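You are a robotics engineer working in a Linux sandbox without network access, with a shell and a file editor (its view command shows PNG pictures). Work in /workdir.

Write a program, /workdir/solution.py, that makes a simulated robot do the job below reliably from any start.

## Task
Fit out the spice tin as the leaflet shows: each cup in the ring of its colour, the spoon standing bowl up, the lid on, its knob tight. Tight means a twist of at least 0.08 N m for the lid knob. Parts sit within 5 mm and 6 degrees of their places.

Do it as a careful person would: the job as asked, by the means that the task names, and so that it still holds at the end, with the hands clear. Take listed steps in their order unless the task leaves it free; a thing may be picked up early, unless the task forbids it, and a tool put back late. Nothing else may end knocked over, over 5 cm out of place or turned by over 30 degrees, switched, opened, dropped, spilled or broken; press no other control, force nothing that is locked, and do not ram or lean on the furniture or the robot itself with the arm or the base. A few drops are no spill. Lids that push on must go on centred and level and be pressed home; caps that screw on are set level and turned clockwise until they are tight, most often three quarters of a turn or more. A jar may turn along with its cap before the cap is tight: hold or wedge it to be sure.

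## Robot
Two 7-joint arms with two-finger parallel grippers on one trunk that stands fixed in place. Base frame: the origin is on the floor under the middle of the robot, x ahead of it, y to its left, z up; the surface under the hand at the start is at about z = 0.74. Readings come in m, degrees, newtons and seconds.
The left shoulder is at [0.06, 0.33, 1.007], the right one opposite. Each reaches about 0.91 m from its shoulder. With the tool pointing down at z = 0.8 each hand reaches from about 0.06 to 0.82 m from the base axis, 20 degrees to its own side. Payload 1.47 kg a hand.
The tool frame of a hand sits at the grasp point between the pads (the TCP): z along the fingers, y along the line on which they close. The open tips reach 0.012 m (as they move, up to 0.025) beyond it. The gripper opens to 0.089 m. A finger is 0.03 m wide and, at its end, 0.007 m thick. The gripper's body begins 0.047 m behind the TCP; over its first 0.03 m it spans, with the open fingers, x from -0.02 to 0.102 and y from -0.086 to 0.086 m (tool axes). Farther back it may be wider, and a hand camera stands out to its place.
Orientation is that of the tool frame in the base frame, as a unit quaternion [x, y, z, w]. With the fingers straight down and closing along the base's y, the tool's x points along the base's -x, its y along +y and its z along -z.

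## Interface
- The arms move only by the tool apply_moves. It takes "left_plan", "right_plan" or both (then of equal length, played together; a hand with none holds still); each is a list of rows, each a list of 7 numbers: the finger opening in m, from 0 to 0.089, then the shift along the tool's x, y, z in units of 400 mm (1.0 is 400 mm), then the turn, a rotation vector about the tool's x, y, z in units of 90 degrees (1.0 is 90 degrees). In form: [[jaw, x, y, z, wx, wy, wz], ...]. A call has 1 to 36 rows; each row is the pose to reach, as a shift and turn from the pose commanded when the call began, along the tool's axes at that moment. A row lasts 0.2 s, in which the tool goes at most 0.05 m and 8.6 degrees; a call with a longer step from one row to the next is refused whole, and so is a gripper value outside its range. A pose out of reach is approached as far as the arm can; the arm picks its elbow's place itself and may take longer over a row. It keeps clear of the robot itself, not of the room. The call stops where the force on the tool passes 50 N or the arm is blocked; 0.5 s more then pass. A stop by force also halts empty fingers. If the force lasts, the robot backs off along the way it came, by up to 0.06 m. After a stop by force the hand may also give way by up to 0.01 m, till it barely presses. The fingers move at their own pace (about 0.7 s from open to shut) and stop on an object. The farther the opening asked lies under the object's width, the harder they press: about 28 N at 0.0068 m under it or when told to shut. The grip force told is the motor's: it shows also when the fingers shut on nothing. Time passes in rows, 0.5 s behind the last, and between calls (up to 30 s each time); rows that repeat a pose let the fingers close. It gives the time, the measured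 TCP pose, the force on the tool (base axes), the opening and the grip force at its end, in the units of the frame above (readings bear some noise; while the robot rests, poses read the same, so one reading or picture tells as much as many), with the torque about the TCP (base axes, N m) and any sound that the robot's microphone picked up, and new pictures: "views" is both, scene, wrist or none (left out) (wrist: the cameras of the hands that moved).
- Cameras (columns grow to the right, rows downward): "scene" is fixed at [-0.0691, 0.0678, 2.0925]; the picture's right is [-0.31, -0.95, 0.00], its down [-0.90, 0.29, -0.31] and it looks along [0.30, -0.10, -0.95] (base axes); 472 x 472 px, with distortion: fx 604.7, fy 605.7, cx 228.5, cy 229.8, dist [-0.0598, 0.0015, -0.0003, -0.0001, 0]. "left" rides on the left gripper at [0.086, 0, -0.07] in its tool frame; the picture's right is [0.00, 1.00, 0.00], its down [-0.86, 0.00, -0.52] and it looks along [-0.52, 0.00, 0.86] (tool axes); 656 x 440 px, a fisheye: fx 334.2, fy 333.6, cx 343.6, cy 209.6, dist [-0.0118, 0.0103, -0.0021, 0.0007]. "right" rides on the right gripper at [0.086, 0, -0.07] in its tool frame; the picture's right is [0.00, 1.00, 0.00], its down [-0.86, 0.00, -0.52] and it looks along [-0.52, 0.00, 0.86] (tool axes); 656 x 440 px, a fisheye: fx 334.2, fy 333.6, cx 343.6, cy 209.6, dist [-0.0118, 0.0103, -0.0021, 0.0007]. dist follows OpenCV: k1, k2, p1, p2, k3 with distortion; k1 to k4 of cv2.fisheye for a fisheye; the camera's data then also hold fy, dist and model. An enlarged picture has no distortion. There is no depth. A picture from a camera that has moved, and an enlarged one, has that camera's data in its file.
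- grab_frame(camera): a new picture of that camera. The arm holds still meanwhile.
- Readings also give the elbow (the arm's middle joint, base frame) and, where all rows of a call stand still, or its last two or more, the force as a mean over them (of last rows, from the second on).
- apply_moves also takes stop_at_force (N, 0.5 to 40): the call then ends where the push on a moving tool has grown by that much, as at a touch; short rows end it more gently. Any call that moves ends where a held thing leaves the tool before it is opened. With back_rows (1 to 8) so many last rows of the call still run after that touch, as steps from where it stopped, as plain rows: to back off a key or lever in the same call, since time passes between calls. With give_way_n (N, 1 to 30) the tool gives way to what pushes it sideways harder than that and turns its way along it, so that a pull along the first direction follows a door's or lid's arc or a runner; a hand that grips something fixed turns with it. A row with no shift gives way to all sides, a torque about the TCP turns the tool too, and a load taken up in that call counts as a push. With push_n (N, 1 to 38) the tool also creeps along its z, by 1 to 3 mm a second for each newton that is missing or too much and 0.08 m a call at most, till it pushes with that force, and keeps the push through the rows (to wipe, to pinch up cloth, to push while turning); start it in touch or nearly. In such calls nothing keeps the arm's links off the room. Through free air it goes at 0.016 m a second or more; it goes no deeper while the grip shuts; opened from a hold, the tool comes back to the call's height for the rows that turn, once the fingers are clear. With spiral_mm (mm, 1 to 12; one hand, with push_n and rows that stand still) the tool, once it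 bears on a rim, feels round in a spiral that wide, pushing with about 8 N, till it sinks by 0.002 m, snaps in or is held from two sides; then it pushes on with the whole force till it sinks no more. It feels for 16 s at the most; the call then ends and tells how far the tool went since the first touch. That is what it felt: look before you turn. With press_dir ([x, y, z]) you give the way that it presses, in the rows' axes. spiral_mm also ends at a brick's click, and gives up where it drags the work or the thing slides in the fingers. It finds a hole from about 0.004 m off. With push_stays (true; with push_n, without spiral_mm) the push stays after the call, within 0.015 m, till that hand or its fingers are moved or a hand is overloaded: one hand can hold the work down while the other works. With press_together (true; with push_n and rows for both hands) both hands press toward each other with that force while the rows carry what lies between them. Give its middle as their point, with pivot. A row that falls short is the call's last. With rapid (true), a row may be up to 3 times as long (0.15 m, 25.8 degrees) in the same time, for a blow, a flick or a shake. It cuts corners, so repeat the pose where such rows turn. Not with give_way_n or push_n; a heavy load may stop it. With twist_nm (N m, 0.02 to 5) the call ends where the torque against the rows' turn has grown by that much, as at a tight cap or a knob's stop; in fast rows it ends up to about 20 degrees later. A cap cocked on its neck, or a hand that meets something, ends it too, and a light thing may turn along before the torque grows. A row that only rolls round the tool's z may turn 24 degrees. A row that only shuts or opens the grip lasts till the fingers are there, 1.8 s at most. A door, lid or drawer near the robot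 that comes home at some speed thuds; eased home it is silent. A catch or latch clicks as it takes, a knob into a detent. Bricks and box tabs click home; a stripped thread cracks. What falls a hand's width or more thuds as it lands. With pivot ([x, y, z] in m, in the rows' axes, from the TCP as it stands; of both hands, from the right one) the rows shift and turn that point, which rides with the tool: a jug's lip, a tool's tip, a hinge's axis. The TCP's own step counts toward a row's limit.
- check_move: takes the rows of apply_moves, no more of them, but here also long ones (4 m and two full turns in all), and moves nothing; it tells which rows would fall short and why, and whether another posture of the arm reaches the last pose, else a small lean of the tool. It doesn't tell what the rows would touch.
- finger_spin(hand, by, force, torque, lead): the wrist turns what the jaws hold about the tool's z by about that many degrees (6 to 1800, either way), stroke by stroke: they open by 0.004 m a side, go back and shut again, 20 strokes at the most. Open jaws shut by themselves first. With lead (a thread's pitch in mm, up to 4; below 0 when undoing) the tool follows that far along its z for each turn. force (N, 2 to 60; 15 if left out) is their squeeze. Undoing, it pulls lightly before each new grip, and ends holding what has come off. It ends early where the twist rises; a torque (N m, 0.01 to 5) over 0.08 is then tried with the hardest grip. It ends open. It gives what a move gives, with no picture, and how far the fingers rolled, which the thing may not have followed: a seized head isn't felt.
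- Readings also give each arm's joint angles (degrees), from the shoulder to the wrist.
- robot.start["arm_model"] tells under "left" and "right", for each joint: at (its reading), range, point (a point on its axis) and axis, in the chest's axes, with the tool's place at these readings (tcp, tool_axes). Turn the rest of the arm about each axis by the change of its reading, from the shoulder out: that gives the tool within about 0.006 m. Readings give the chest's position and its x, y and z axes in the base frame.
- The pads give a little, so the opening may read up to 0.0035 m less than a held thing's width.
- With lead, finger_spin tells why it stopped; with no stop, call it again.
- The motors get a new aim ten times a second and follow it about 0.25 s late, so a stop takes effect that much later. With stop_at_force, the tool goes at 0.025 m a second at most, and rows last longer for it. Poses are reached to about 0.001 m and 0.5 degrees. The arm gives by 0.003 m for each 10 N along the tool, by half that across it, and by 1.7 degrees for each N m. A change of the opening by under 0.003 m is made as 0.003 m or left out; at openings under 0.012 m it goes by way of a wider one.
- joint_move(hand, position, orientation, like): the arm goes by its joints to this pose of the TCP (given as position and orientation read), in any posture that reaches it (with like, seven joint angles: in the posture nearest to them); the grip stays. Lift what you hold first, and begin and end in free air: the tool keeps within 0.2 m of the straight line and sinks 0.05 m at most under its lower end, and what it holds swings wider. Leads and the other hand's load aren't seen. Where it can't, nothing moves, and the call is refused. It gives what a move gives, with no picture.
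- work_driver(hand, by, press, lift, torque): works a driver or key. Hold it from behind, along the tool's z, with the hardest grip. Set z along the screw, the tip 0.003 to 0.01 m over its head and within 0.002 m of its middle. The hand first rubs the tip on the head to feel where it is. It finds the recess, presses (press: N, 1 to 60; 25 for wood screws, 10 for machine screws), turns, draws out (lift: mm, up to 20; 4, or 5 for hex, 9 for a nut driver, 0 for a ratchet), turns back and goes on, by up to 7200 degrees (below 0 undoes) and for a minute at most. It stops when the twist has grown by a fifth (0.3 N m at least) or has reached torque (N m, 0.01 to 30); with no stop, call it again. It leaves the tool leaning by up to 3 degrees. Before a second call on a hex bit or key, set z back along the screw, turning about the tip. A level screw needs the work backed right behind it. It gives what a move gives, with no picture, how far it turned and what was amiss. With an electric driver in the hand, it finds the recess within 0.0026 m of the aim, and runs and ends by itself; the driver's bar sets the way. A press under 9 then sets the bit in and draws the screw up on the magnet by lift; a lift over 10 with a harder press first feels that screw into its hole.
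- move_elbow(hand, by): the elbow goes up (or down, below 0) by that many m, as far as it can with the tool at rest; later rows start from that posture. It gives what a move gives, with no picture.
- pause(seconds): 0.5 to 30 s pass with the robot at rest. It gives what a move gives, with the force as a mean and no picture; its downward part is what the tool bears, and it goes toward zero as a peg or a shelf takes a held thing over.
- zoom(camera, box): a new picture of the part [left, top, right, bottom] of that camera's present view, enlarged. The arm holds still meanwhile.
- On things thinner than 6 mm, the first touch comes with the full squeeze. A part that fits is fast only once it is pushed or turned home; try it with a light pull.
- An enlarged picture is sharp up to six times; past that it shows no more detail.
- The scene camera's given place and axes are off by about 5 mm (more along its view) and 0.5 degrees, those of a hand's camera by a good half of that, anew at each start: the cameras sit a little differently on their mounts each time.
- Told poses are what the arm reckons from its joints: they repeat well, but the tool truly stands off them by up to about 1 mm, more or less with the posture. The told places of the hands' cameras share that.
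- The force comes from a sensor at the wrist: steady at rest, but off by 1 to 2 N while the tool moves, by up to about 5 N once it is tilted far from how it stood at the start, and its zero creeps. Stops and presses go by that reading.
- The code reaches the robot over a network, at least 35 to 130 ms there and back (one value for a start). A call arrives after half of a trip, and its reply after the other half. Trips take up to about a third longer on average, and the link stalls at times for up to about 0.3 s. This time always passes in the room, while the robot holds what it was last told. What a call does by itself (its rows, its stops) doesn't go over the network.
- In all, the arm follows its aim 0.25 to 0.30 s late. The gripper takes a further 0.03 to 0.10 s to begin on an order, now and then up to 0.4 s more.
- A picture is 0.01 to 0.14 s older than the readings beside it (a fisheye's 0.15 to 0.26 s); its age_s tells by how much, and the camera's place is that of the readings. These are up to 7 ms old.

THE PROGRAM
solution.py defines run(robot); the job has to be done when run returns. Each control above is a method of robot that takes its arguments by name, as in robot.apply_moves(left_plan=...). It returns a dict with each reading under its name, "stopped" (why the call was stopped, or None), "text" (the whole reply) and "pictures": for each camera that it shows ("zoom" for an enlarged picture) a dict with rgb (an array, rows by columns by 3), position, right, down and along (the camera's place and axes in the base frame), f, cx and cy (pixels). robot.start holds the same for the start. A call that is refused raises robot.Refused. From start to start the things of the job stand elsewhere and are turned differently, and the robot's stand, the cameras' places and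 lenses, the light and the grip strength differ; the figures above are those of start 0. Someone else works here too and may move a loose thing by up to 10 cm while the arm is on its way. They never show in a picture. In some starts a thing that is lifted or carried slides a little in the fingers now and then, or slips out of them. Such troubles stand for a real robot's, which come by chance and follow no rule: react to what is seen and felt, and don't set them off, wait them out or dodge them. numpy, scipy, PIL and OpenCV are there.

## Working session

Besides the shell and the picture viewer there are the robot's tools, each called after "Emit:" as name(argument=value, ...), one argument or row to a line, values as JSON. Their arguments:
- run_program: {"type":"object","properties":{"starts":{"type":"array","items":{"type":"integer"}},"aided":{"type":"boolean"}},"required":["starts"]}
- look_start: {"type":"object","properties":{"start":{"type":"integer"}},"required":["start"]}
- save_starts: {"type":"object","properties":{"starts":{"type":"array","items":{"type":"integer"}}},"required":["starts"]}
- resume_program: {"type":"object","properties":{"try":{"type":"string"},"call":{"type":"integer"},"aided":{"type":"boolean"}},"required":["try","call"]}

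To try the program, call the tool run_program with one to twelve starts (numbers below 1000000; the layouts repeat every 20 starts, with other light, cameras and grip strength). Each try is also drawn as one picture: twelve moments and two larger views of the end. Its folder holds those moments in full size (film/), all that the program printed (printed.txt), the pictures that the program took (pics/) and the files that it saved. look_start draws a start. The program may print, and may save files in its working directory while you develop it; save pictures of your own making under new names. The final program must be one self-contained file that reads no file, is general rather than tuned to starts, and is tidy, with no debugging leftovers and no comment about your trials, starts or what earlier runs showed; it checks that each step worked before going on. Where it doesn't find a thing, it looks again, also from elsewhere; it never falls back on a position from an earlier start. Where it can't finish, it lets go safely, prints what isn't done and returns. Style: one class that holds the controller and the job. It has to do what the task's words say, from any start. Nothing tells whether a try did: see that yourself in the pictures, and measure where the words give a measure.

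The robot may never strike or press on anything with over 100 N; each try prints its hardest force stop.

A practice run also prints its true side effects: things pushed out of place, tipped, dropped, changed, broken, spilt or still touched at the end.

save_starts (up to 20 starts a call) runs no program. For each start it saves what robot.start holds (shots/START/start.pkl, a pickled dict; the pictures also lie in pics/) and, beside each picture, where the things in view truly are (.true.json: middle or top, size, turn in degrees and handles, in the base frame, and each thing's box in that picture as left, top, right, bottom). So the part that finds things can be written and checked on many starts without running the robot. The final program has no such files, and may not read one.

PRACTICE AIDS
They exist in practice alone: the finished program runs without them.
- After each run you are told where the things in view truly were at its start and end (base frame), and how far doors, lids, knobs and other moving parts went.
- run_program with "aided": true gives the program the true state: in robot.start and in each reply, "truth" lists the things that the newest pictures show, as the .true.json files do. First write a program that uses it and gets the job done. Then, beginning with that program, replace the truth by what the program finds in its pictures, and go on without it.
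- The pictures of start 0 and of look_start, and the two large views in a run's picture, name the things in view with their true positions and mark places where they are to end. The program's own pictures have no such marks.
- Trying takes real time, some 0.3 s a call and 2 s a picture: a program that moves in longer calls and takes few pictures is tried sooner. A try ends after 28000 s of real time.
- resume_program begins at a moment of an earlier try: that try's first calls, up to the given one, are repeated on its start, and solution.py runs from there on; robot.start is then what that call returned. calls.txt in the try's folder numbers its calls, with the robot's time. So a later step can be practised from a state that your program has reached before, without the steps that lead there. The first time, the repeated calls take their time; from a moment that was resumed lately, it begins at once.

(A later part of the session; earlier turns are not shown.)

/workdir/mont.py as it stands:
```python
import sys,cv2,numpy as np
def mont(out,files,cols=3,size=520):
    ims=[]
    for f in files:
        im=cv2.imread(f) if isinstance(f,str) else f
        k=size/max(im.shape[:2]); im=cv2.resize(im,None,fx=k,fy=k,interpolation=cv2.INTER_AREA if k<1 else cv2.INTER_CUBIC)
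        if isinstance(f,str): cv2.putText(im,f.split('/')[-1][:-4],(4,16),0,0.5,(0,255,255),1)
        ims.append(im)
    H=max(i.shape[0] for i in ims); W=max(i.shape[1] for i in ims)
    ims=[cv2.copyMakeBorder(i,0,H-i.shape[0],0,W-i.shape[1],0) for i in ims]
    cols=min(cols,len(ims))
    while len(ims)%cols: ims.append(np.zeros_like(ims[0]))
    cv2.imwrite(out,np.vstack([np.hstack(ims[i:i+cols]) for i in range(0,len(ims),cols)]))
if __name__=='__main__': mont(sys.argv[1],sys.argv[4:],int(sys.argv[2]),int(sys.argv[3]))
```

View /workdir/pics/leaf.png

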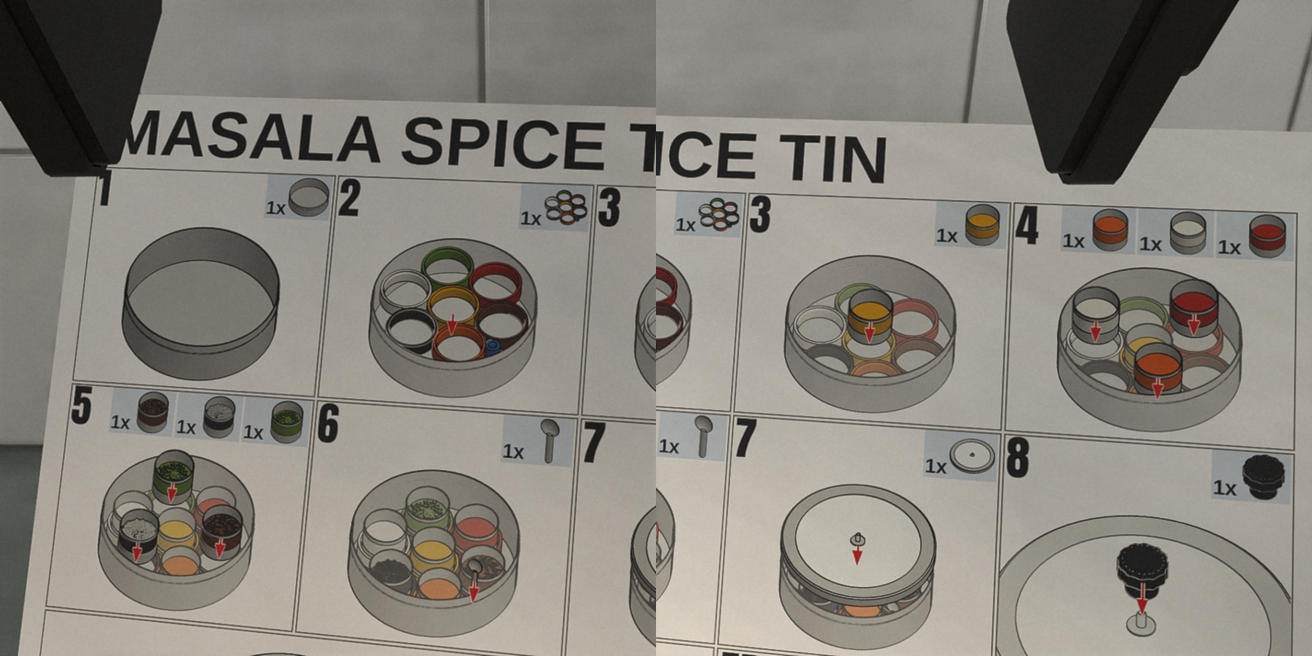

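View /workdir/pics/m1.png

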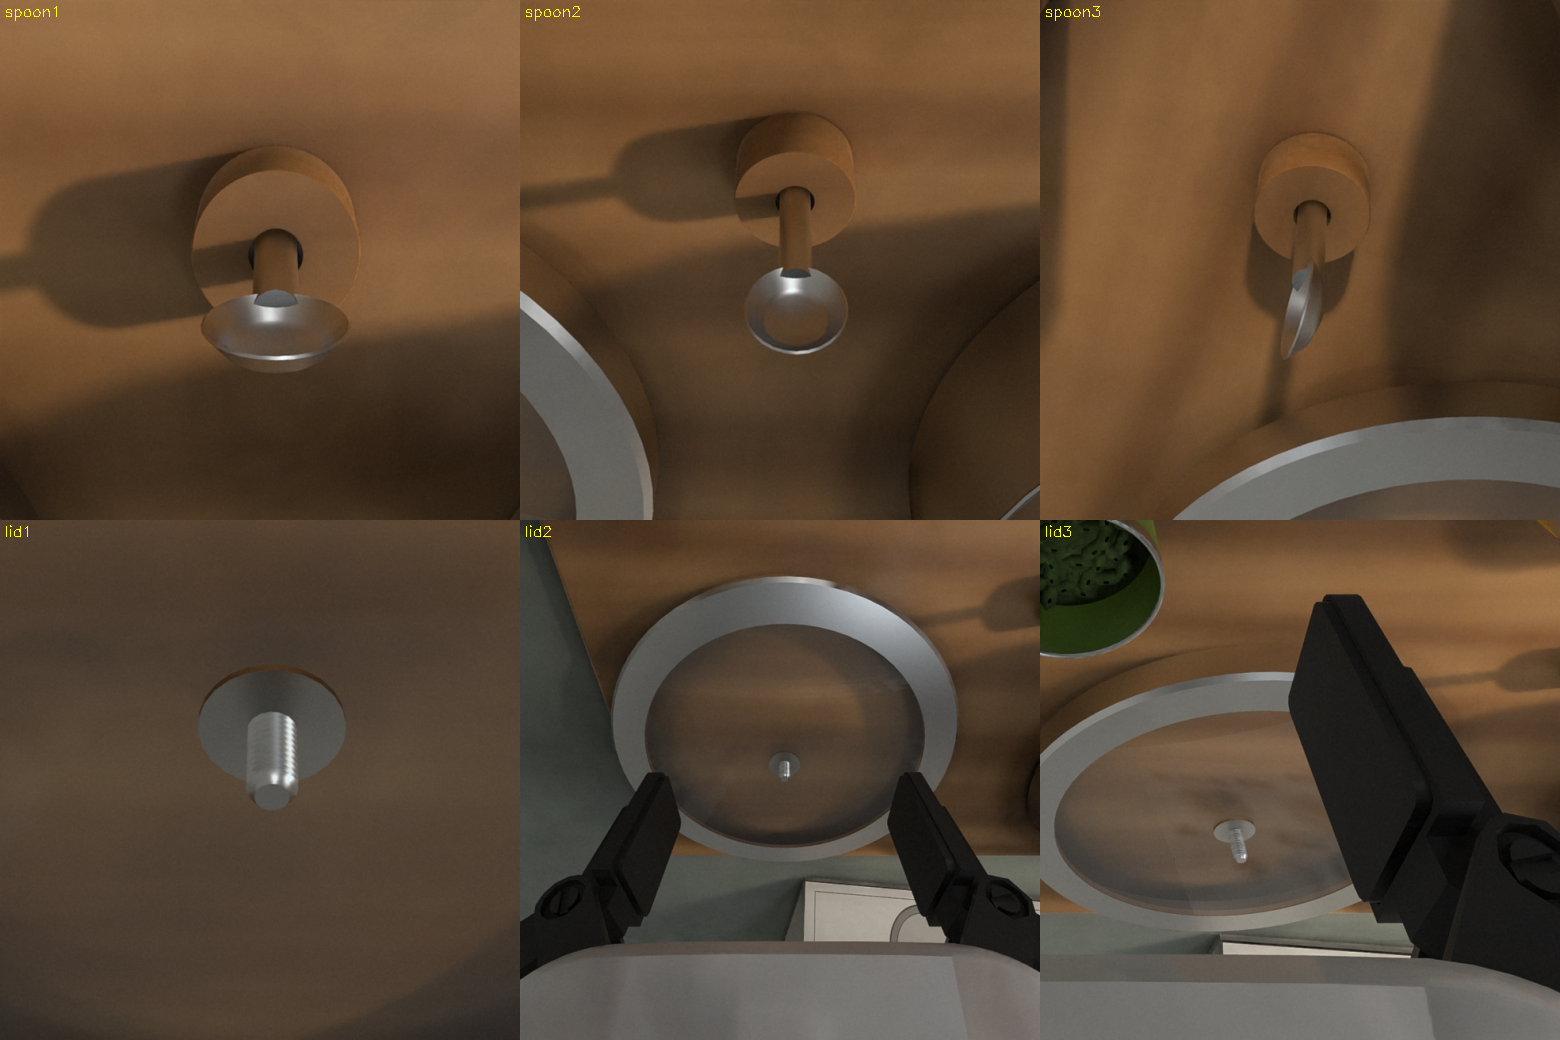

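View /workdir/pics/m2.png

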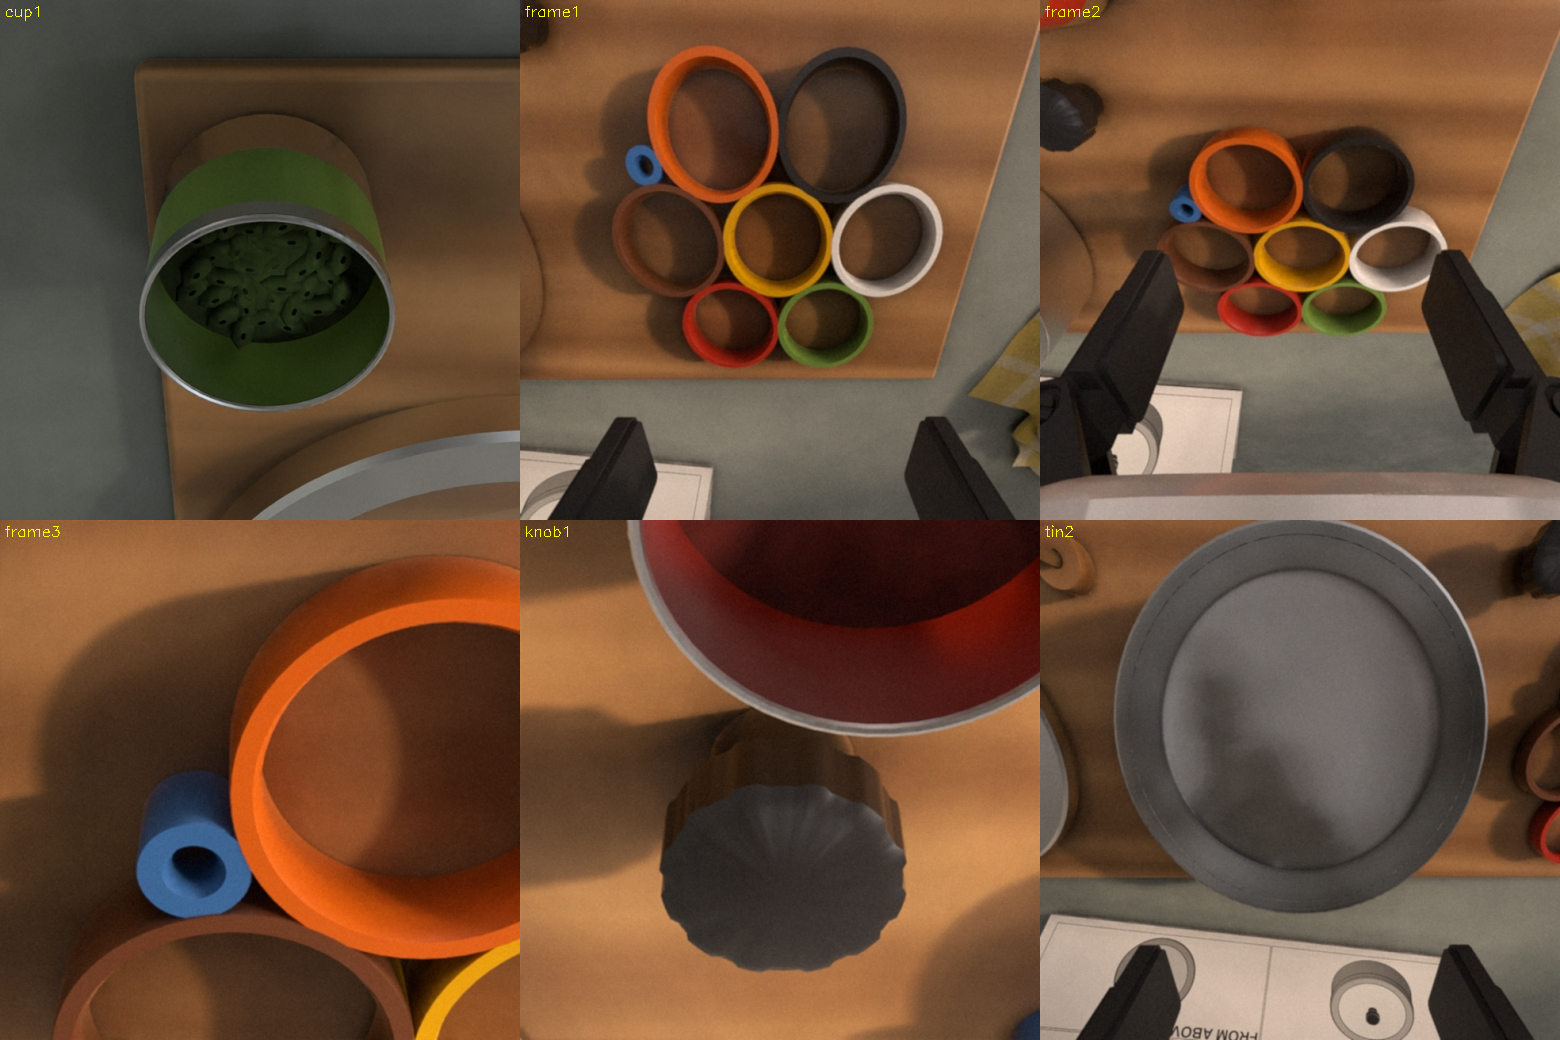

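```bash
cd /workdir; cat > base.py <<'E'
import numpy as np, cv2, pickle, time
from scipy.spatial.transform import Rotation as Rot
DOWN=np.array([[-1,0,0],[0,1,0],[0,0,-1.0]])
def Rz(a): return Rot.from_euler('z',a,degrees=True).as_matrix()
def Ry(a): return Rot.from_euler('y',a,degrees=True).as_matrix()
def Rx(a): return Rot.from_euler('x',a,degrees=True).as_matrix()
def pix(p,P):
    d=np.array(P)-p['position']; c=np.array([d@p['right'],d@p['down'],d@p['along']])
    if p.get('model')!='fisheye': return p['cx']+p['f']*c[0]/c[2],p['cy']+p['f']*c[1]/c[2]
    r=np.hypot(c[0],c[1]); th=np.arctan2(r,c[2]); k=p['dist']
    td=th*(1+k[0]*th**2+k[1]*th**4+k[2]*th**6+k[3]*th**8)
    return p['cx']+p['f']*td*c[0]/r,p['cy']+p['fy']*td*c[1]/r
class B:
    def __init__(s,robot):
        s.r=robot; s.last=robot.start
        s.jaw={h:robot.start[h+'_finger_gap'] for h in('left','right')}
    def p(s,h): return np.array(s.last[h+'_position'])
    def R(s,h): return Rot.from_quat(s.last[h+'_orientation']).as_matrix()
    def go(s,h,p=None,R=None,jaw=None,step=0.045,rstep=8,hold=1,**kw):
        p0,R0=s.p(h),s.R(h)
        still=p is None and R is None
        p=p0 if p is None else np.array(p,float)
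        if jaw is not None: s.jaw[h]=jaw
        d=R0.T@(p-p0); w=np.zeros(3) if R is None else Rot.from_matrix(R0.T@R).as_rotvec(degrees=True)
        n=max(1,int(np.ceil(max(np.linalg.norm(d)/step,np.linalg.norm(w)/rstep))))
        rows=[[float(min(s.jaw[h],0.089)),*(d*k/n/0.4).tolist(),*(w*k/n/90).tolist()] for k in range(1,n+1)]
        rows+= [rows[-1]]*hold
        o=s.r.apply_moves(**{h+'_plan':rows},**kw); s.last=o
        return o
    def by(s,h,d,**kw): return s.go(h,s.p(h)+np.array(d),**kw)
    def say(s,h,tag=''):
        o=s.last
        extra=[l for l in o['text'].split('\n') if not l.startswith(('left','right','chest','clock'))]
        print(tag,o[h+'_position'],'F',o[h+'_ft_force'],'M',o[h+'_moment'],'gap',o[h+'_finger_gap'],o[h+'_gripper_force'],*extra)
    def snap(s,cam,name,box=None):
        o=s.r.zoom(camera=cam,box=box) if box else s.r.grab_frame(camera=cam)
        p=o['pictures']['zoom' if box else cam]
        o=dict(s.last,**o)
        cv2.imwrite(name+'.png',p['rgb'][:,:,::-1]); pickle.dump(o,open(name+'.pkl','wb'))
        return o
    def zoomat(s,h,P,half,name):
        p=dict(s.r.start['pictures'][h]) if 'pictures' in s.r.start and h in s.r.start['pictures'] else s.r.grab_frame(camera=h)['pictures'][h]
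        if h!='scene':
            R=s.R(h); p['position']=s.p(h)+R@[0.086,0,-0.07]; p['right']=R@[0,1,0]; p['down']=R@[-0.856,0,-0.517]; p['along']=R@[-0.517,0,0.856]
        u,v=pix(p,P); H,W=p['rgb'].shape[:2]
        try: return s.snap(h,name,[int(max(0,u-half)),int(max(0,v-half)),int(min(W-1,u+half)),int(min(H-1,v+half))])
        except s.r.Refused as e: print(name,e)
    def truth(s,*names):
        o=s.r.grab_frame(camera='scene'); T={t['name']:t for t in o['truth']}
        for n in names:
            for k,t in T.items():
                if n in k: print('  T',k,t['centre'],t.get('yaw'),t.get('tilt'),t.get('foot_top_z'))
        return T
E
cat base.py > solution.py; cat >> solution.py <<'E'
def run(robot):
    b=B(robot)
    b.go('right',[0.3,-0.45,1.05],DOWN)
    sc=robot.start['pictures']['scene']
    P=np.array([0.42,0.1,1.0]); x=P-sc['position']; x/=np.linalg.norm(x)
    y=np.cross([0,0,-1],x); y/=np.linalg.norm(y); z=np.cross(x,y)
    R=np.c_[x,y,z]
    b.go('left',P,Rz(120)@DOWN); b.go('left',P,R)
    for j in(0.089,0.05,0.004):
        b.go('left',jaw=j,hold=3); b.say('left'); b.zoomat('scene',P-0.02*z,70,f'f{j}')
    b.go('left',P,Rz(120)@DOWN)
    b.go('left',[0.52,0.2,0.9],Rz(30)@DOWN)
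    b.go('left',[0.50,0.35,0.9],Rz(30)@DOWN)
    for j in(0.089,0.078,0.065,0.05,0.03,0.015,0.0):
        b.go('left',[0.50,0.35,0.775],jaw=j,hold=4)
        b.by('left',[0,0,-0.03],step=0.002,stop_at_force=2); b.say('left',f'touch{j}')
        b.by('left',[0,0,0.015])
    b.go('left',[0.40,0.4,1.05])
    b.go('right',[0.55,-0.2,1.02],Ry(-35)@DOWN)
    b.go('right',[0.64,-0.2,1.02],Ry(-35)@DOWN)
    b.snap('right','a')
    o=robot.grab_frame(camera='right'); print([t for t in o['truth'] if 'leaf' in t['name']])
E
```

```text
(no output)
```

Emit:
run_program(
  starts=[7],
  aided=true,
)

```text
start 7: the program ran to its end; ended at 61 s after 38 calls; force stops 0; side effects: none; picture: runs/005_start7/film.png
truly, at the start (base frame, m): cup frame middle [0.578, 0.157, 0.757], turned 87.0 degrees; turmeric cup middle [0.414, -0.329, 0.771], turned 122.0 degrees; chilli cup middle [0.444, -0.022, 0.771], turned -90.0 degrees; cardamom cup middle [0.439, -0.443, 0.771], turned 105.0 degrees; salt cup middle [0.417, 0.191, 0.771], turned 140.0 degrees; peppercorn cup middle [0.409, -0.112, 0.771], turned 162.0 degrees; masala cup middle [0.425, 0.071, 0.771], turned -11.0 degrees; clove cup middle [0.406, -0.208, 0.771], turned -149.0 degrees; spice spoon middle [0.511, -0.235, 0.777], turned -90.0 degrees; spice tin lid middle [0.606, -0.355, 0.763], turned -90.0 degrees; lid knob middle [0.511, 0.018, 0.763], turned -90.0 degrees; spice board middle [0.556, -0.11, 0.751], turned -90.0 degrees; spice tin middle [0.606, -0.11, 0.78], turned -90.0 degrees
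truly, at the end (base frame, m): cup frame middle [0.578, 0.157, 0.757], turned 87.0 degrees; turmeric cup middle [0.414, -0.329, 0.771], turned 122.0 degrees; chilli cup middle [0.444, -0.022, 0.771], turned -90.0 degrees; cardamom cup middle [0.439, -0.443, 0.771], turned 105.0 degrees; salt cup middle [0.417, 0.191, 0.771], turned 140.0 degrees; peppercorn cup middle [0.409, -0.112, 0.771], turned 162.0 degrees; masala cup middle [0.425, 0.071, 0.771], turned -11.0 degrees; clove cup middle [0.406, -0.208, 0.771], turned -149.0 degrees; spice spoon middle [0.511, -0.235, 0.777], turned -90.0 degrees; spice tin lid middle [0.606, -0.355, 0.763], turned -90.0 degrees; lid knob middle [0.511, 0.018, 0.763], turned -90.0 degrees; spice tin middle [0.606, -0.11, 0.78], turned -90.0 degrees; spice board middle [0.556, -0.11, 0.751], turned -90.0 degrees; spice tin leaflet middle [0.896, -0.192, 0.873], turned -90.0 degrees; yellow napkin middle [0.726, 0.415, 0.756], its own corners [[0.766, 0.45, 0.741], [0.81, 0.347, 0.75], [0.732, 0.286, 0.741], [0.593, 0.523, 0.741]], 34% lying open
 [0.4198, 0.1003, 1.0] F [-0.2, -0.3, -0.8] M [0.11, 0.01, -0.03] gap 0.0888 0.1
 [0.4198, 0.1003, 0.9999] F [-0.1, -0.3, -0.9] M [0.11, 0.03, -0.02] gap 0.0502 0.0
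 [0.4198, 0.1003, 0.9999] F [-0.1, -0.3, -0.9] M [0.11, 0.03, -0.02] gap 0.005 0.1
touch0.089 [0.5002, 0.3496, 0.7523] F [0.5, -0.2, 0.5] M [0.05, 0.06, -0.01] gap 0.0888 0.1 stopped in row 14 (left hand): the force on the tool changed by as much as was asked; the commanded pose now lies on the row's line, as far along as the tool got
touch0.078 [0.4999, 0.3499, 0.7563] F [0.0, -0.2, 0.5] M [0.04, 0.04, 0.01] gap 0.0779 0.1 stopped in row 12 (left hand): the force on the tool changed by as much as was asked; the commanded pose now lies on the row's line, as far along as the tool got
touch0.065 [0.5004, 0.3492, 0.7599] F [-0.1, -0.1, 0.6] M [0.02, 0.01, 0.01] gap 0.0647 0.3 stopped in row 10 (left hand): the force on the tool changed by as much as was asked; the commanded pose now lies on the row's line, as far along as the tool got
touch0.05 [0.5003, 0.3507, 0.7628] F [0.0, -0.3, 0.6] M [0.05, 0.02, 0.01] gap 0.0502 0.0 stopped in row 8 (left hand): the force on the tool changed by as much as was asked; the commanded pose now lies on the row's line, as far along as the tool got
touch0.03 [0.5008, 0.3501, 0.7649] F [-0.1, 0.1, 0.3] M [-0.01, 0.01, 0.0] gap 0.03 0.0 stopped in row 7 (left hand): the force on the tool changed by as much as was asked; the commanded pose now lies on the row's line, as far along as the tool got
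touch0.015 [0.5004, 0.3502, 0.765] F [0.2, 0.1, 0.4] M [-0.01, 0.0, 0.0] gap 0.0149 0.0 stopped in row 7 (left hand): the force on the tool changed by as much as was asked; the commanded pose now lies on the row's line, as far along as the tool got
touch0.0 [0.5002, 0.3497, 0.7643] F [0.2, -0.1, 0.4] M [0.02, 0.0, 0.0] gap 0.0 21.9 stopped in row 8 (left hand): the force on the tool changed by as much as was asked; the commanded pose now lies on the row's line, as far along as the tool got
[{'name': 'spice tin leaflet', 'centre': [0.896, -0.192, 0.873], 'size': [0.42, 0.193, 0.265], 'yaw': -90.0, 'tilt': 0, 'foot_top_z': [0.74, 1.005]}]
```

```bash
cd /workdir/runs/005_start7; python3 ../../mont.py ../../pics/m1.png 3 472 f0.089.png f0.05.png f0.004.png; python3 -c "
import pickle,numpy as np,cv2,sys
sys.path.insert(0,'/workdir')
from base import *
ims=[]
for j in ['0.089','0.05','0.004']:
    o=pickle.load(open(f'f{j}.pkl','rb')); p=o['pictures']['zoom']
    P=np.array(o['left_position']); R=Rot.from_quat(o['left_orientation']).as_matrix()
    Y,Z=np.meshgrid(np.arange(-0.075,0.075,0.00025),np.arange(-0.07,0.04,0.00025))
    W=P+Y[...,None]*R[:,1]+Z[...,None]*R[:,2]-0.015*R[:,0]-p['position']
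    u=p['cx']+p['f']*(W@p['right'])/(W@p['along']); v=p['cy']+p['f']*(W@p['down'])/(W@p['along'])
    im=cv2.remap(p['rgb'],u.astype('f4'),v.astype('f4'),cv2.INTER_CUBIC)[:,:,::-1].copy()
    im=(255*(im/255)**0.6).astype('u1')
    im[::40,::4]=(0,255,0); im[::4,20::40]=(0,255,0)
    ims.append(im)
cv2.imwrite('/workdir/pics/m1.png',np.hstack(ims))
"
```

```text
(no output)
```

View /workdir/pics/m1.png

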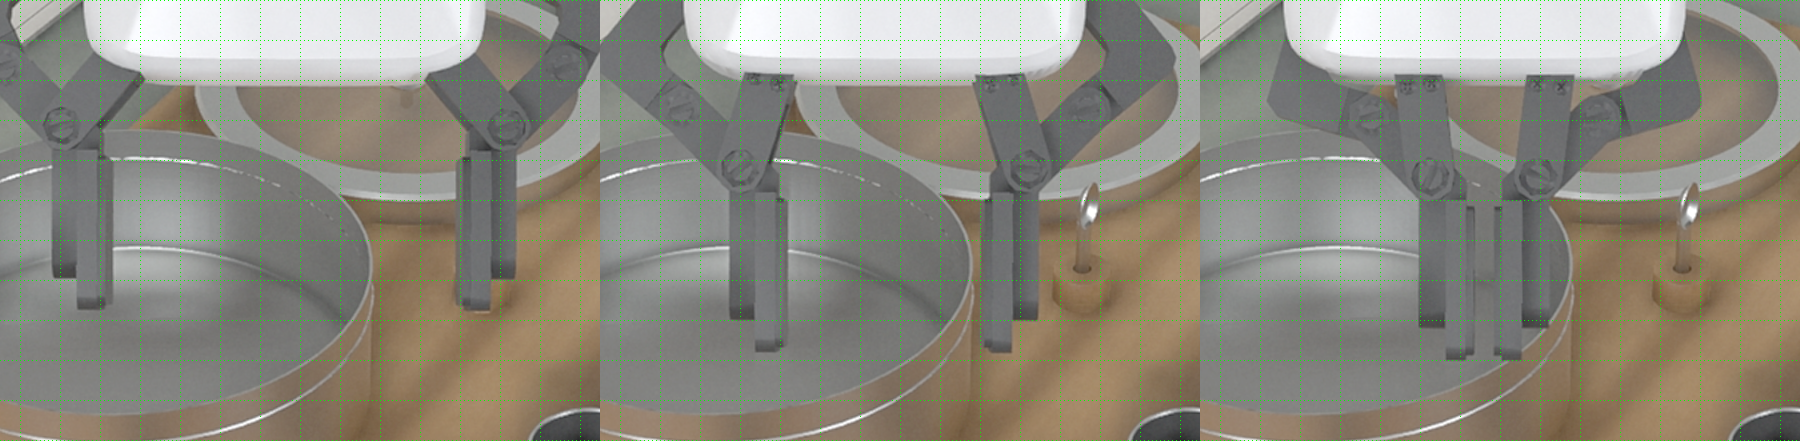

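```bash
cd /workdir; python3 -c "
import pickle,numpy as np,cv2
from base import *
np.set_printoptions(precision=2,suppress=True,linewidth=200)
ims=[]
for s in range(20):
    d=pickle.load(open(f'shots/{s}/start.pkl','rb'))
    for h in ['left','right']:
        p=d['pictures'][h]; R=Rot.from_quat(d[h+'_orientation']).as_matrix()
        C=R.T@np.c_[p['right'],p['down'],p['along']]
        N=np.c_[[0,1,0],[-0.856,0,-0.517],[-0.517,0,0.856]]
        if s<6: print(s,h,R.T@(p['position']-d[h+'_position'])*1000,Rot.from_matrix(C@N.T).as_rotvec(degrees=True),p['f'],p['fy'],p['cx'],p['cy'],p['dist']*1000)
        if h=='left' and s<12: ims.append(p['rgb'][240:,60:620,::-1])
cv2.imwrite('pics/m1.png',np.vstack([np.hstack(ims[i:i+3]) for i in range(0,12,3)]))
"
```

```text
0 left [ 85.86   0.1  -69.47] [-0.05  0.1  -0.1 ] 334.2 333.6 343.6 209.6 [-11.8  10.3  -2.1   0.7]
0 right [ 86.96   1.04 -69.27] [ 0.01  0.12 -0.03] 334.2 333.6 343.6 209.6 [-11.8  10.3  -2.1   0.7]
1 left [ 86.14   0.33 -69.53] [-0.14 -0.07 -0.03] 334.2 333.6 343.6 209.6 [-11.8  10.3  -2.1   0.7]
1 right [ 87.2   1.  -69. ] [-0.1  -0.05 -0.  ] 334.2 333.6 343.6 209.6 [-11.8  10.3  -2.1   0.7]
2 left [ 85.56   0.64 -69.17] [0.08 0.08 0.02] 334.2 333.6 343.6 209.6 [-11.8  10.3  -2.1   0.7]
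2 right [ 86.8    1.44 -68.7 ] [0.03 0.02 0.02] 334.2 333.6 343.6 209.6 [-11.8  10.3  -2.1   0.7]
3 left [ 86.6    0.57 -69.  ] [-0.1  -0.01 -0.02] 334.2 333.6 343.6 209.6 [-11.8  10.3  -2.1   0.7]
3 right [ 87.9  -0.5 -69. ] [-0.07 -0.02 -0.1 ] 334.2 333.6 343.6 209.6 [-11.8  10.3  -2.1   0.7]
4 left [ 86.3    0.57 -69.7 ] [-0.05 -0.03  0.14] 334.2 333.6 343.6 209.6 [-11.8  10.3  -2.1   0.7]
4 right [ 87.7  -0.2 -68.8] [-0.08 -0.03  0.08] 334.2 333.6 343.6 209.6 [-11.8  10.3  -2.1   0.7]
5 left [ 86.5   -0.17 -69.1 ] [-0.14 -0.04  0.12] 334.2 333.6 343.6 209.6 [-11.8  10.3  -2.1   0.7]
5 right [ 85.2   -0.67 -69.2 ] [-0.09 -0.03  0.08] 334.2 333.6 343.6 209.6 [-11.8  10.3  -2.1   0.7]
```

View /workdir/pics/m1.png

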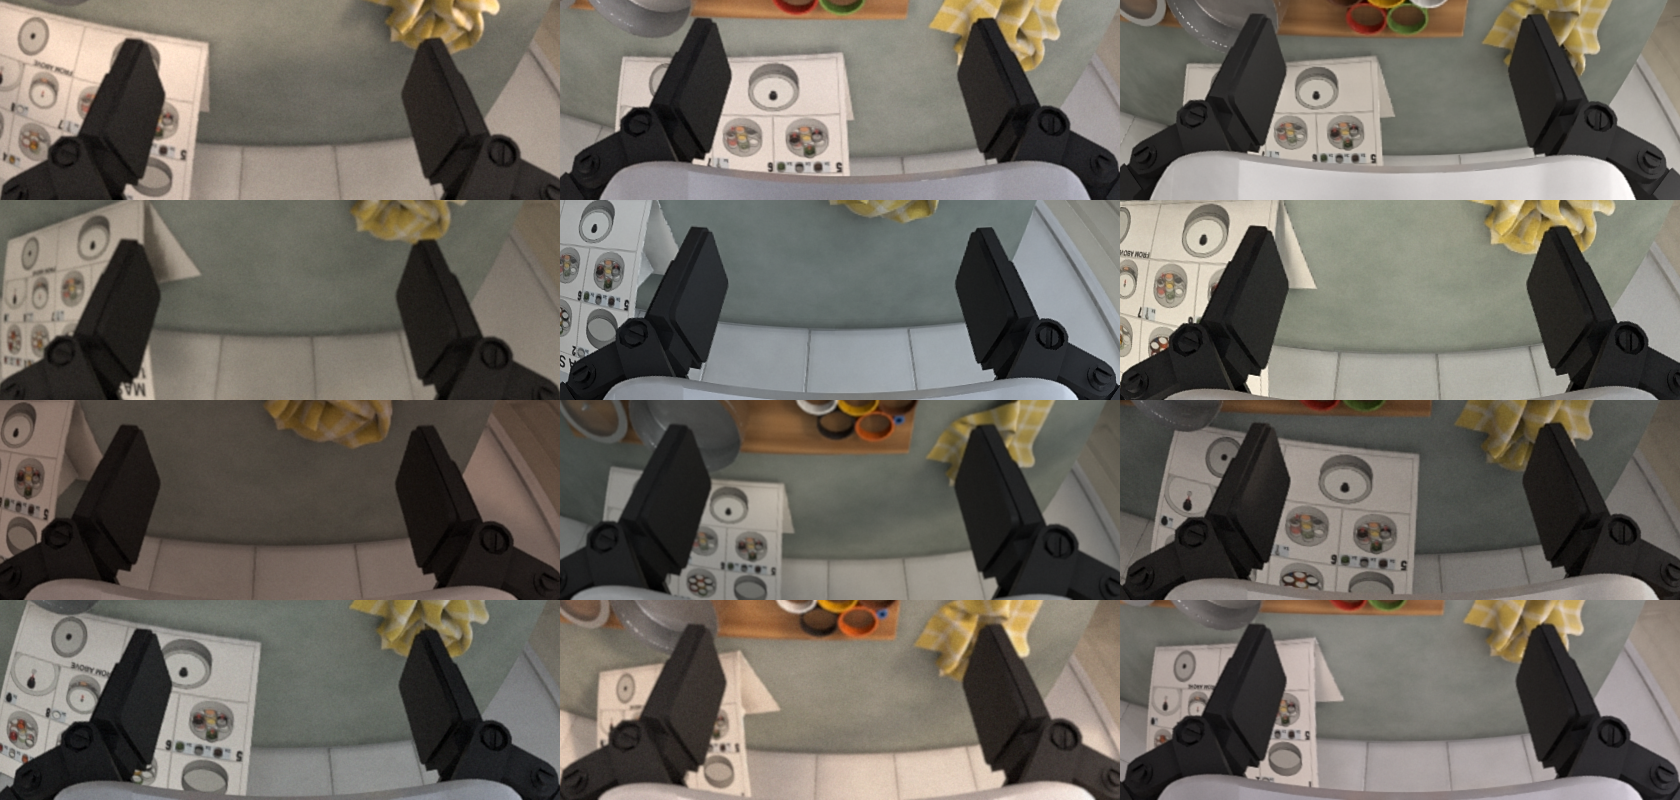

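```bash
cd /workdir; cat base.py > solution.py; cat >> solution.py <<'E'
def run(robot):
    b=B(robot)
    T={t['name']:t for t in robot.start['truth']}
    F=np.array(T['cup frame']['centre'])
    b.go('right',[0.3,-0.45,1.05],DOWN)
    for h,sg in(('left',1),('right',-1)):
        k=0
        def shot():
            nonlocal k
            b.snap(h,f'{h}{k:02d}'); k+=1
        P=[F[0],F[1],0.9]
        b.go(h,[F[0],F[1],1.0],DOWN)
        for yaw in(0,80,160,240):
            b.go(h,P,Rz(sg*yaw)@DOWN,hold=3); shot()
        for yaw in(160,80):
            b.go(h,[F[0],F[1],0.83],Rz(sg*yaw)@DOWN,hold=3); shot()
        R=Rz(sg*80)@DOWN
        b.go(h,np.array(P)-0.03*R[:,0],R@Ry(25),hold=3); shot()
        b.go(h,np.array(P)+0.04*R[:,1],R@Rx(20),hold=3); shot()
        b.go(h,np.array(P)-0.04*R[:,1],R@Rx(-20),hold=3); shot()
        b.go(h,[F[0],F[1],1.0],R,hold=3); shot()
        b.go(h,[0.35,sg*0.45,0.95],Rz(sg*45)@DOWN,hold=3); shot()
        b.snap(h,f'{h}z1',[130,230,340,439]); b.snap(h,f'{h}z2',[380,230,590,439])
        b.go(h,jaw=0.05,hold=3); shot()
        b.go(h,jaw=0.02,hold=3); shot()
        b.go(h,jaw=0.089,hold=3)
E
```

```text
(no output)
```

Emit:
run_program(
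  starts=[5,25,45],
  aided=true,
)

```text
start 5: the program ran to its end; ended at 84 s after 61 calls; force stops 0; side effects: none; picture: runs/006_start5/film.png
truly, at the start (base frame, m): cup frame middle [0.456, 0.08, 0.757], turned -90.0 degrees; turmeric cup middle [0.277, -0.41, 0.771], turned 151.0 degrees; chilli cup middle [0.241, -0.042, 0.769], turned 22.0 degrees; cardamom cup middle [0.313, -0.508, 0.771], turned -103.0 degrees; salt cup middle [0.303, 0.189, 0.771], turned -28.0 degrees; peppercorn cup middle [0.294, -0.16, 0.771], turned -90.0 degrees; masala cup middle [0.292, 0.072, 0.771], turned 71.0 degrees; clove cup middle [0.272, -0.321, 0.771], turned -63.0 degrees; spice spoon middle [0.361, -0.285, 0.777], turned -90.0 degrees; spice tin lid middle [0.456, -0.405, 0.763], turned -90.0 degrees; lid knob middle [0.317, -0.021, 0.763], turned 0.0 degrees; spice tin middle [0.456, -0.16, 0.78], turned -90.0 degrees; spice tin leaflet middle [0.693, -0.181, 0.873], turned -85.0 degrees; spice board middle [0.406, -0.16, 0.751], turned -90.0 degrees; yellow napkin middle [0.576, 0.365, 0.756], its own corners [[0.616, 0.4, 0.741], [0.66, 0.297, 0.75], [0.582, 0.236, 0.741], [0.443, 0.473, 0.741]], 34% lying open
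truly, at the end (base frame, m): cup frame middle [0.456, 0.08, 0.757], turned -90.0 degrees; turmeric cup middle [0.277, -0.41, 0.771], turned 151.0 degrees; chilli cup middle [0.241, -0.042, 0.769], turned 22.0 degrees; cardamom cup middle [0.313, -0.508, 0.771], turned -103.0 degrees; salt cup middle [0.303, 0.189, 0.771], turned -28.0 degrees; peppercorn cup middle [0.294, -0.16, 0.771], turned -90.0 degrees; masala cup middle [0.292, 0.072, 0.771], turned 71.0 degrees; clove cup middle [0.272, -0.321, 0.771], turned -63.0 degrees; spice spoon middle [0.361, -0.285, 0.777], turned -90.0 degrees; spice tin lid middle [0.456, -0.405, 0.763], turned -90.0 degrees; lid knob middle [0.317, -0.021, 0.763], turned 0.0 degrees; yellow napkin middle [0.576, 0.365, 0.756], its own corners [[0.616, 0.4, 0.741], [0.66, 0.297, 0.75], [0.582, 0.236, 0.741], [0.443, 0.473, 0.741]], 34% lying open; spice board middle [0.406, -0.16, 0.751], turned -90.0 degrees; spice tin middle [0.456, -0.16, 0.78], turned -90.0 degrees; spice tin leaflet middle [0.693, -0.181, 0.873], turned -85.0 degrees

start 25: the program ran to its end; ended at 81 s after 61 calls; force stops 0; side effects: none; picture: runs/006_start25/film.png
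truly, at the start (base frame, m): cup frame middle [0.456, 0.08, 0.757], turned -90.0 degrees; turmeric cup middle [0.277, -0.41, 0.771], turned 151.0 degrees; chilli cup middle [0.241, -0.042, 0.769], turned 22.0 degrees; cardamom cup middle [0.313, -0.508, 0.771], turned -103.0 degrees; salt cup middle [0.303, 0.189, 0.771], turned -28.0 degrees; peppercorn cup middle [0.294, -0.16, 0.771], turned -90.0 degrees; masala cup middle [0.292, 0.072, 0.771], turned 71.0 degrees; clove cup middle [0.272, -0.321, 0.771], turned -63.0 degrees; spice spoon middle [0.361, -0.285, 0.777], turned -90.0 degrees; spice tin lid middle [0.456, -0.405, 0.763], turned -90.0 degrees; lid knob middle [0.317, -0.021, 0.763], turned 0.0 degrees; spice tin leaflet middle [0.693, -0.181, 0.873], turned -85.0 degrees; spice tin middle [0.456, -0.16, 0.78], turned -90.0 degrees; spice board middle [0.406, -0.16, 0.751], turned -90.0 degrees; yellow napkin middle [0.576, 0.365, 0.756], its own corners [[0.616, 0.4, 0.741], [0.66, 0.297, 0.75], [0.582, 0.236, 0.741], [0.443, 0.473, 0.741]], 34% lying open
truly, at the end (base frame, m): cup frame middle [0.456, 0.08, 0.757], turned -90.0 degrees; turmeric cup middle [0.277, -0.41, 0.771], turned 151.0 degrees; chilli cup middle [0.241, -0.042, 0.769], turned 22.0 degrees; cardamom cup middle [0.313, -0.508, 0.771], turned -103.0 degrees; salt cup middle [0.303, 0.189, 0.771], turned -28.0 degrees; peppercorn cup middle [0.294, -0.16, 0.771], turned -90.0 degrees; masala cup middle [0.292, 0.072, 0.771], turned 71.0 degrees; clove cup middle [0.272, -0.321, 0.771], turned -63.0 degrees; spice spoon middle [0.361, -0.285, 0.777], turned -90.0 degrees; spice tin lid middle [0.456, -0.405, 0.763], turned -90.0 degrees; lid knob middle [0.317, -0.021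, 0.763], turned 0.0 degrees; yellow napkin middle [0.576, 0.365, 0.756], its own corners [[0.616, 0.4, 0.741], [0.66, 0.297, 0.75], [0.582, 0.236, 0.741], [0.443, 0.473, 0.741]], 34% lying open; spice board middle [0.406, -0.16, 0.751], turned -90.0 degrees; spice tin middle [0.456, -0.16, 0.78], turned -90.0 degrees; spice tin leaflet middle [0.693, -0.181, 0.873], turned -85.0 degrees

start 45: the program ran to its end; ended at 86 s after 61 calls; force stops 0; side effects: none; picture: runs/006_start45/film.png
truly, at the start (base frame, m): cup frame middle [0.456, 0.08, 0.757], turned -90.0 degrees; turmeric cup middle [0.277, -0.41, 0.771], turned 151.0 degrees; chilli cup middle [0.241, -0.042, 0.769], turned 22.0 degrees; cardamom cup middle [0.313, -0.508, 0.771], turned -103.0 degrees; salt cup middle [0.303, 0.189, 0.771], turned -28.0 degrees; peppercorn cup middle [0.294, -0.16, 0.771], turned -90.0 degrees; masala cup middle [0.292, 0.072, 0.771], turned 71.0 degrees; clove cup middle [0.272, -0.321, 0.771], turned -63.0 degrees; spice spoon middle [0.361, -0.285, 0.777], turned -90.0 degrees; spice tin lid middle [0.456, -0.405, 0.763], turned -90.0 degrees; lid knob middle [0.317, -0.021, 0.763], turned 0.0 degrees; spice tin middle [0.456, -0.16, 0.78], turned -90.0 degrees; spice board middle [0.406, -0.16, 0.751], turned -90.0 degrees; spice tin leaflet middle [0.693, -0.181, 0.873], turned -85.0 degrees; yellow napkin middle [0.576, 0.365, 0.756], its own corners [[0.616, 0.4, 0.741], [0.66, 0.297, 0.75], [0.582, 0.236, 0.741], [0.443, 0.473, 0.741]], 34% lying open
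truly, at the end (base frame, m): cup frame middle [0.456, 0.08, 0.757], turned -90.0 degrees; turmeric cup middle [0.277, -0.41, 0.771], turned 151.0 degrees; chilli cup middle [0.241, -0.042, 0.769], turned 22.0 degrees; cardamom cup middle [0.313, -0.508, 0.771], turned -103.0 degrees; salt cup middle [0.303, 0.189, 0.771], turned -28.0 degrees; peppercorn cup middle [0.294, -0.16, 0.771], turned -90.0 degrees; masala cup middle [0.292, 0.072, 0.771], turned 71.0 degrees; clove cup middle [0.272, -0.321, 0.771], turned -63.0 degrees; spice spoon middle [0.361, -0.285, 0.777], turned -90.0 degrees; spice tin lid middle [0.456, -0.405, 0.763], turned -90.0 degrees; lid knob middle [0.317, -0.021, 0.763], turned 0.0 degrees; yellow napkin middle [0.576, 0.365, 0.756], its own corners [[0.616, 0.4, 0.741], [0.66, 0.297, 0.75], [0.582, 0.236, 0.741], [0.443, 0.473, 0.741]], 34% lying open; spice board middle [0.406, -0.16, 0.751], turned -90.0 degrees; spice tin middle [0.456, -0.16, 0.78], turned -90.0 degrees; spice tin leaflet middle [0.693, -0.181, 0.873], turned -85.0 degrees
```

```bash
ls /workdir/runs
```

```text
002_start1
003_start0
004_start0
005_start7
006_start25
006_start45
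006_start5
```

```bash
cd /workdir; python3 -c "
import pickle,numpy as np,cv2
from base import *
np.set_printoptions(precision=2,suppress=True,linewidth=200)
for s in [5]:
    for h in ['left','right']:
      for k in range(11):
        d=pickle.load(open(f'runs/006_start{s}/{h}{k:02d}.pkl','rb'))
        p=d['pictures'][h]; R=Rot.from_quat(d[h+'_orientation']).as_matrix()
        C=R.T@np.c_[p['right'],p['down'],p['along']]
        N=np.c_[[0,1,0],[-0.856,0,-0.517],[-0.517,0,0.856]]
        print(s,h,d[h+'_position'],R.T@(p['position']-d[h+'_position'])*1000,Rot.from_matrix(C@N.T).as_rotvec(degrees=True),np.round(d[h+'_joint angles']))
"; cd runs/006_start5; python3 ../../mont.py ../../pics/m1.png 3 520 left00.png left01.png left04.png left06.png left11.png left12.png;  python3 ../../mont.py ../../pics/m2.png 2 600 leftz1.png leftz2.png
```

```text
5 left [0.4563, 0.0807, 0.8996] [ 86.8   -0.37 -69.4 ] [-0.14 -0.07  0.1 ] [  76.    6.  -45.  124.    5.   52. -152.]
5 left [0.4562, 0.0802, 0.8999] [ 86.77   0.52 -69.26] [ 0.02 -0.15  0.04] [ 84.   7. -53. 124.   7.  52. -73.]
5 left [0.4558, 0.0796, 0.9006] [ 86.07   0.44 -69.23] [ 0.12 -0.01  0.04] [ 94.  10. -64. 123.  11.  53.   4.]
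5 left [0.456, 0.0803, 0.8997] [ 85.52  -0.07 -69.4 ] [0.04 0.07 0.08] [106.  18. -78. 123.  22.  55.  76.]
5 left [0.4559, 0.0797, 0.8301] [ 85.88   0.41 -69.44] [ 0.18  0.02 -0.01] [ 83.  18. -52. 127.  21.  44.  -3.]
5 left [0.4562, 0.0802, 0.8299] [ 86.5    0.41 -69.17] [ 0.05 -0.16  0.14] [ 70.  14. -38. 127.  13.  42. -77.]
5 left [0.4609, 0.1094, 0.9003] [ 86.53   0.39 -68.97] [ 0.08 -0.14  0.13] [  58.    1.  -39.  131.   34.   50. -103.]
5 left [0.4163, 0.087, 0.8993] [ 86.94   0.15 -69.57] [ 0.02 -0.05  0.1 ] [ 52. -12. -16. 147. -25.  28. -44.]
5 left [0.4958, 0.0729, 0.9006] [ 86.67   0.14 -69.22] [ 0.04 -0.13  0.01] [ 48.  28. -24.  92.  16.  83. -81.]
5 left [0.4559, 0.0799, 0.9998] [ 86.77   0.62 -69.17] [ 0.11 -0.11  0.19] [ 57.  -2. -24. 113.  -1.  68. -67.]
5 left [0.351, 0.4509, 0.9505] [ 86.81  -0.4  -69.33] [-0.02 -0.13  0.01] [  36.  -48.  -48.  145.  -35.   74. -126.]
5 right [0.4559, 0.0805, 0.9003] [ 85.2   -0.77 -69.1 ] [-0.11 -0.01  0.06] [  82.   29.  -44.   98.   23.   62. -148.]
5 right [0.4562, 0.08, 0.9002] [ 85.16   1.13 -68.76] [-0.07  0.    0.05] [ 91.  35. -57.  97.  32.  66. -75.]
5 right [0.4559, 0.0802, 0.8999] [ 86.94   1.57 -68.76] [0.16 0.02 0.12] [ 99.  45. -70.  96.  45.  72.  -1.]
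5 right [0.4562, 0.0795, 0.8994] [ 87.74  -0.55 -69.08] [ 0.12 -0.11  0.12] [102.  56. -81.  94.  56.  80.  73.]
5 right [0.4556, 0.0809, 0.831] [ 86.86   1.31 -68.62] [0.05 0.04 0.06] [ 97.  51. -66.  99.  51.  66.  -5.]
5 right [0.4562, 0.0799, 0.8295] [ 85.12   0.83 -69.2 ] [-0.01  0.08  0.13] [ 90.  42. -54. 100.  40.  59. -79.]
5 right [0.4615, 0.0502, 0.9] [ 85.07   0.86 -69.45] [ 0.03  0.08 -0.02] [ 86.  22. -54. 114.  53.  54. -98.]
5 right [0.4951, 0.0872, 0.8996] [ 85.5    1.03 -69.68] [-0.04  0.15  0.02] [ 60.  55. -44.  54.  41. 101. -74.]
5 right [0.4164, 0.0733, 0.9] [ 85.01   0.36 -68.7 ] [-0.01  0.11  0.16] [124.  31. -76. 123.  27.  36. -66.]
5 right [0.4564, 0.0793, 1.0003] [ 85.23   0.77 -68.97] [-0.05  0.12  0.04] [ 93.  32. -64.  86.  29.  80. -72.]
5 right [0.3498, -0.4501, 0.9486] [ 84.8    0.19 -69.06] [-0.09  0.02  0.15] [ 139.   32. -163.  148.   10.   63. -167.]
```

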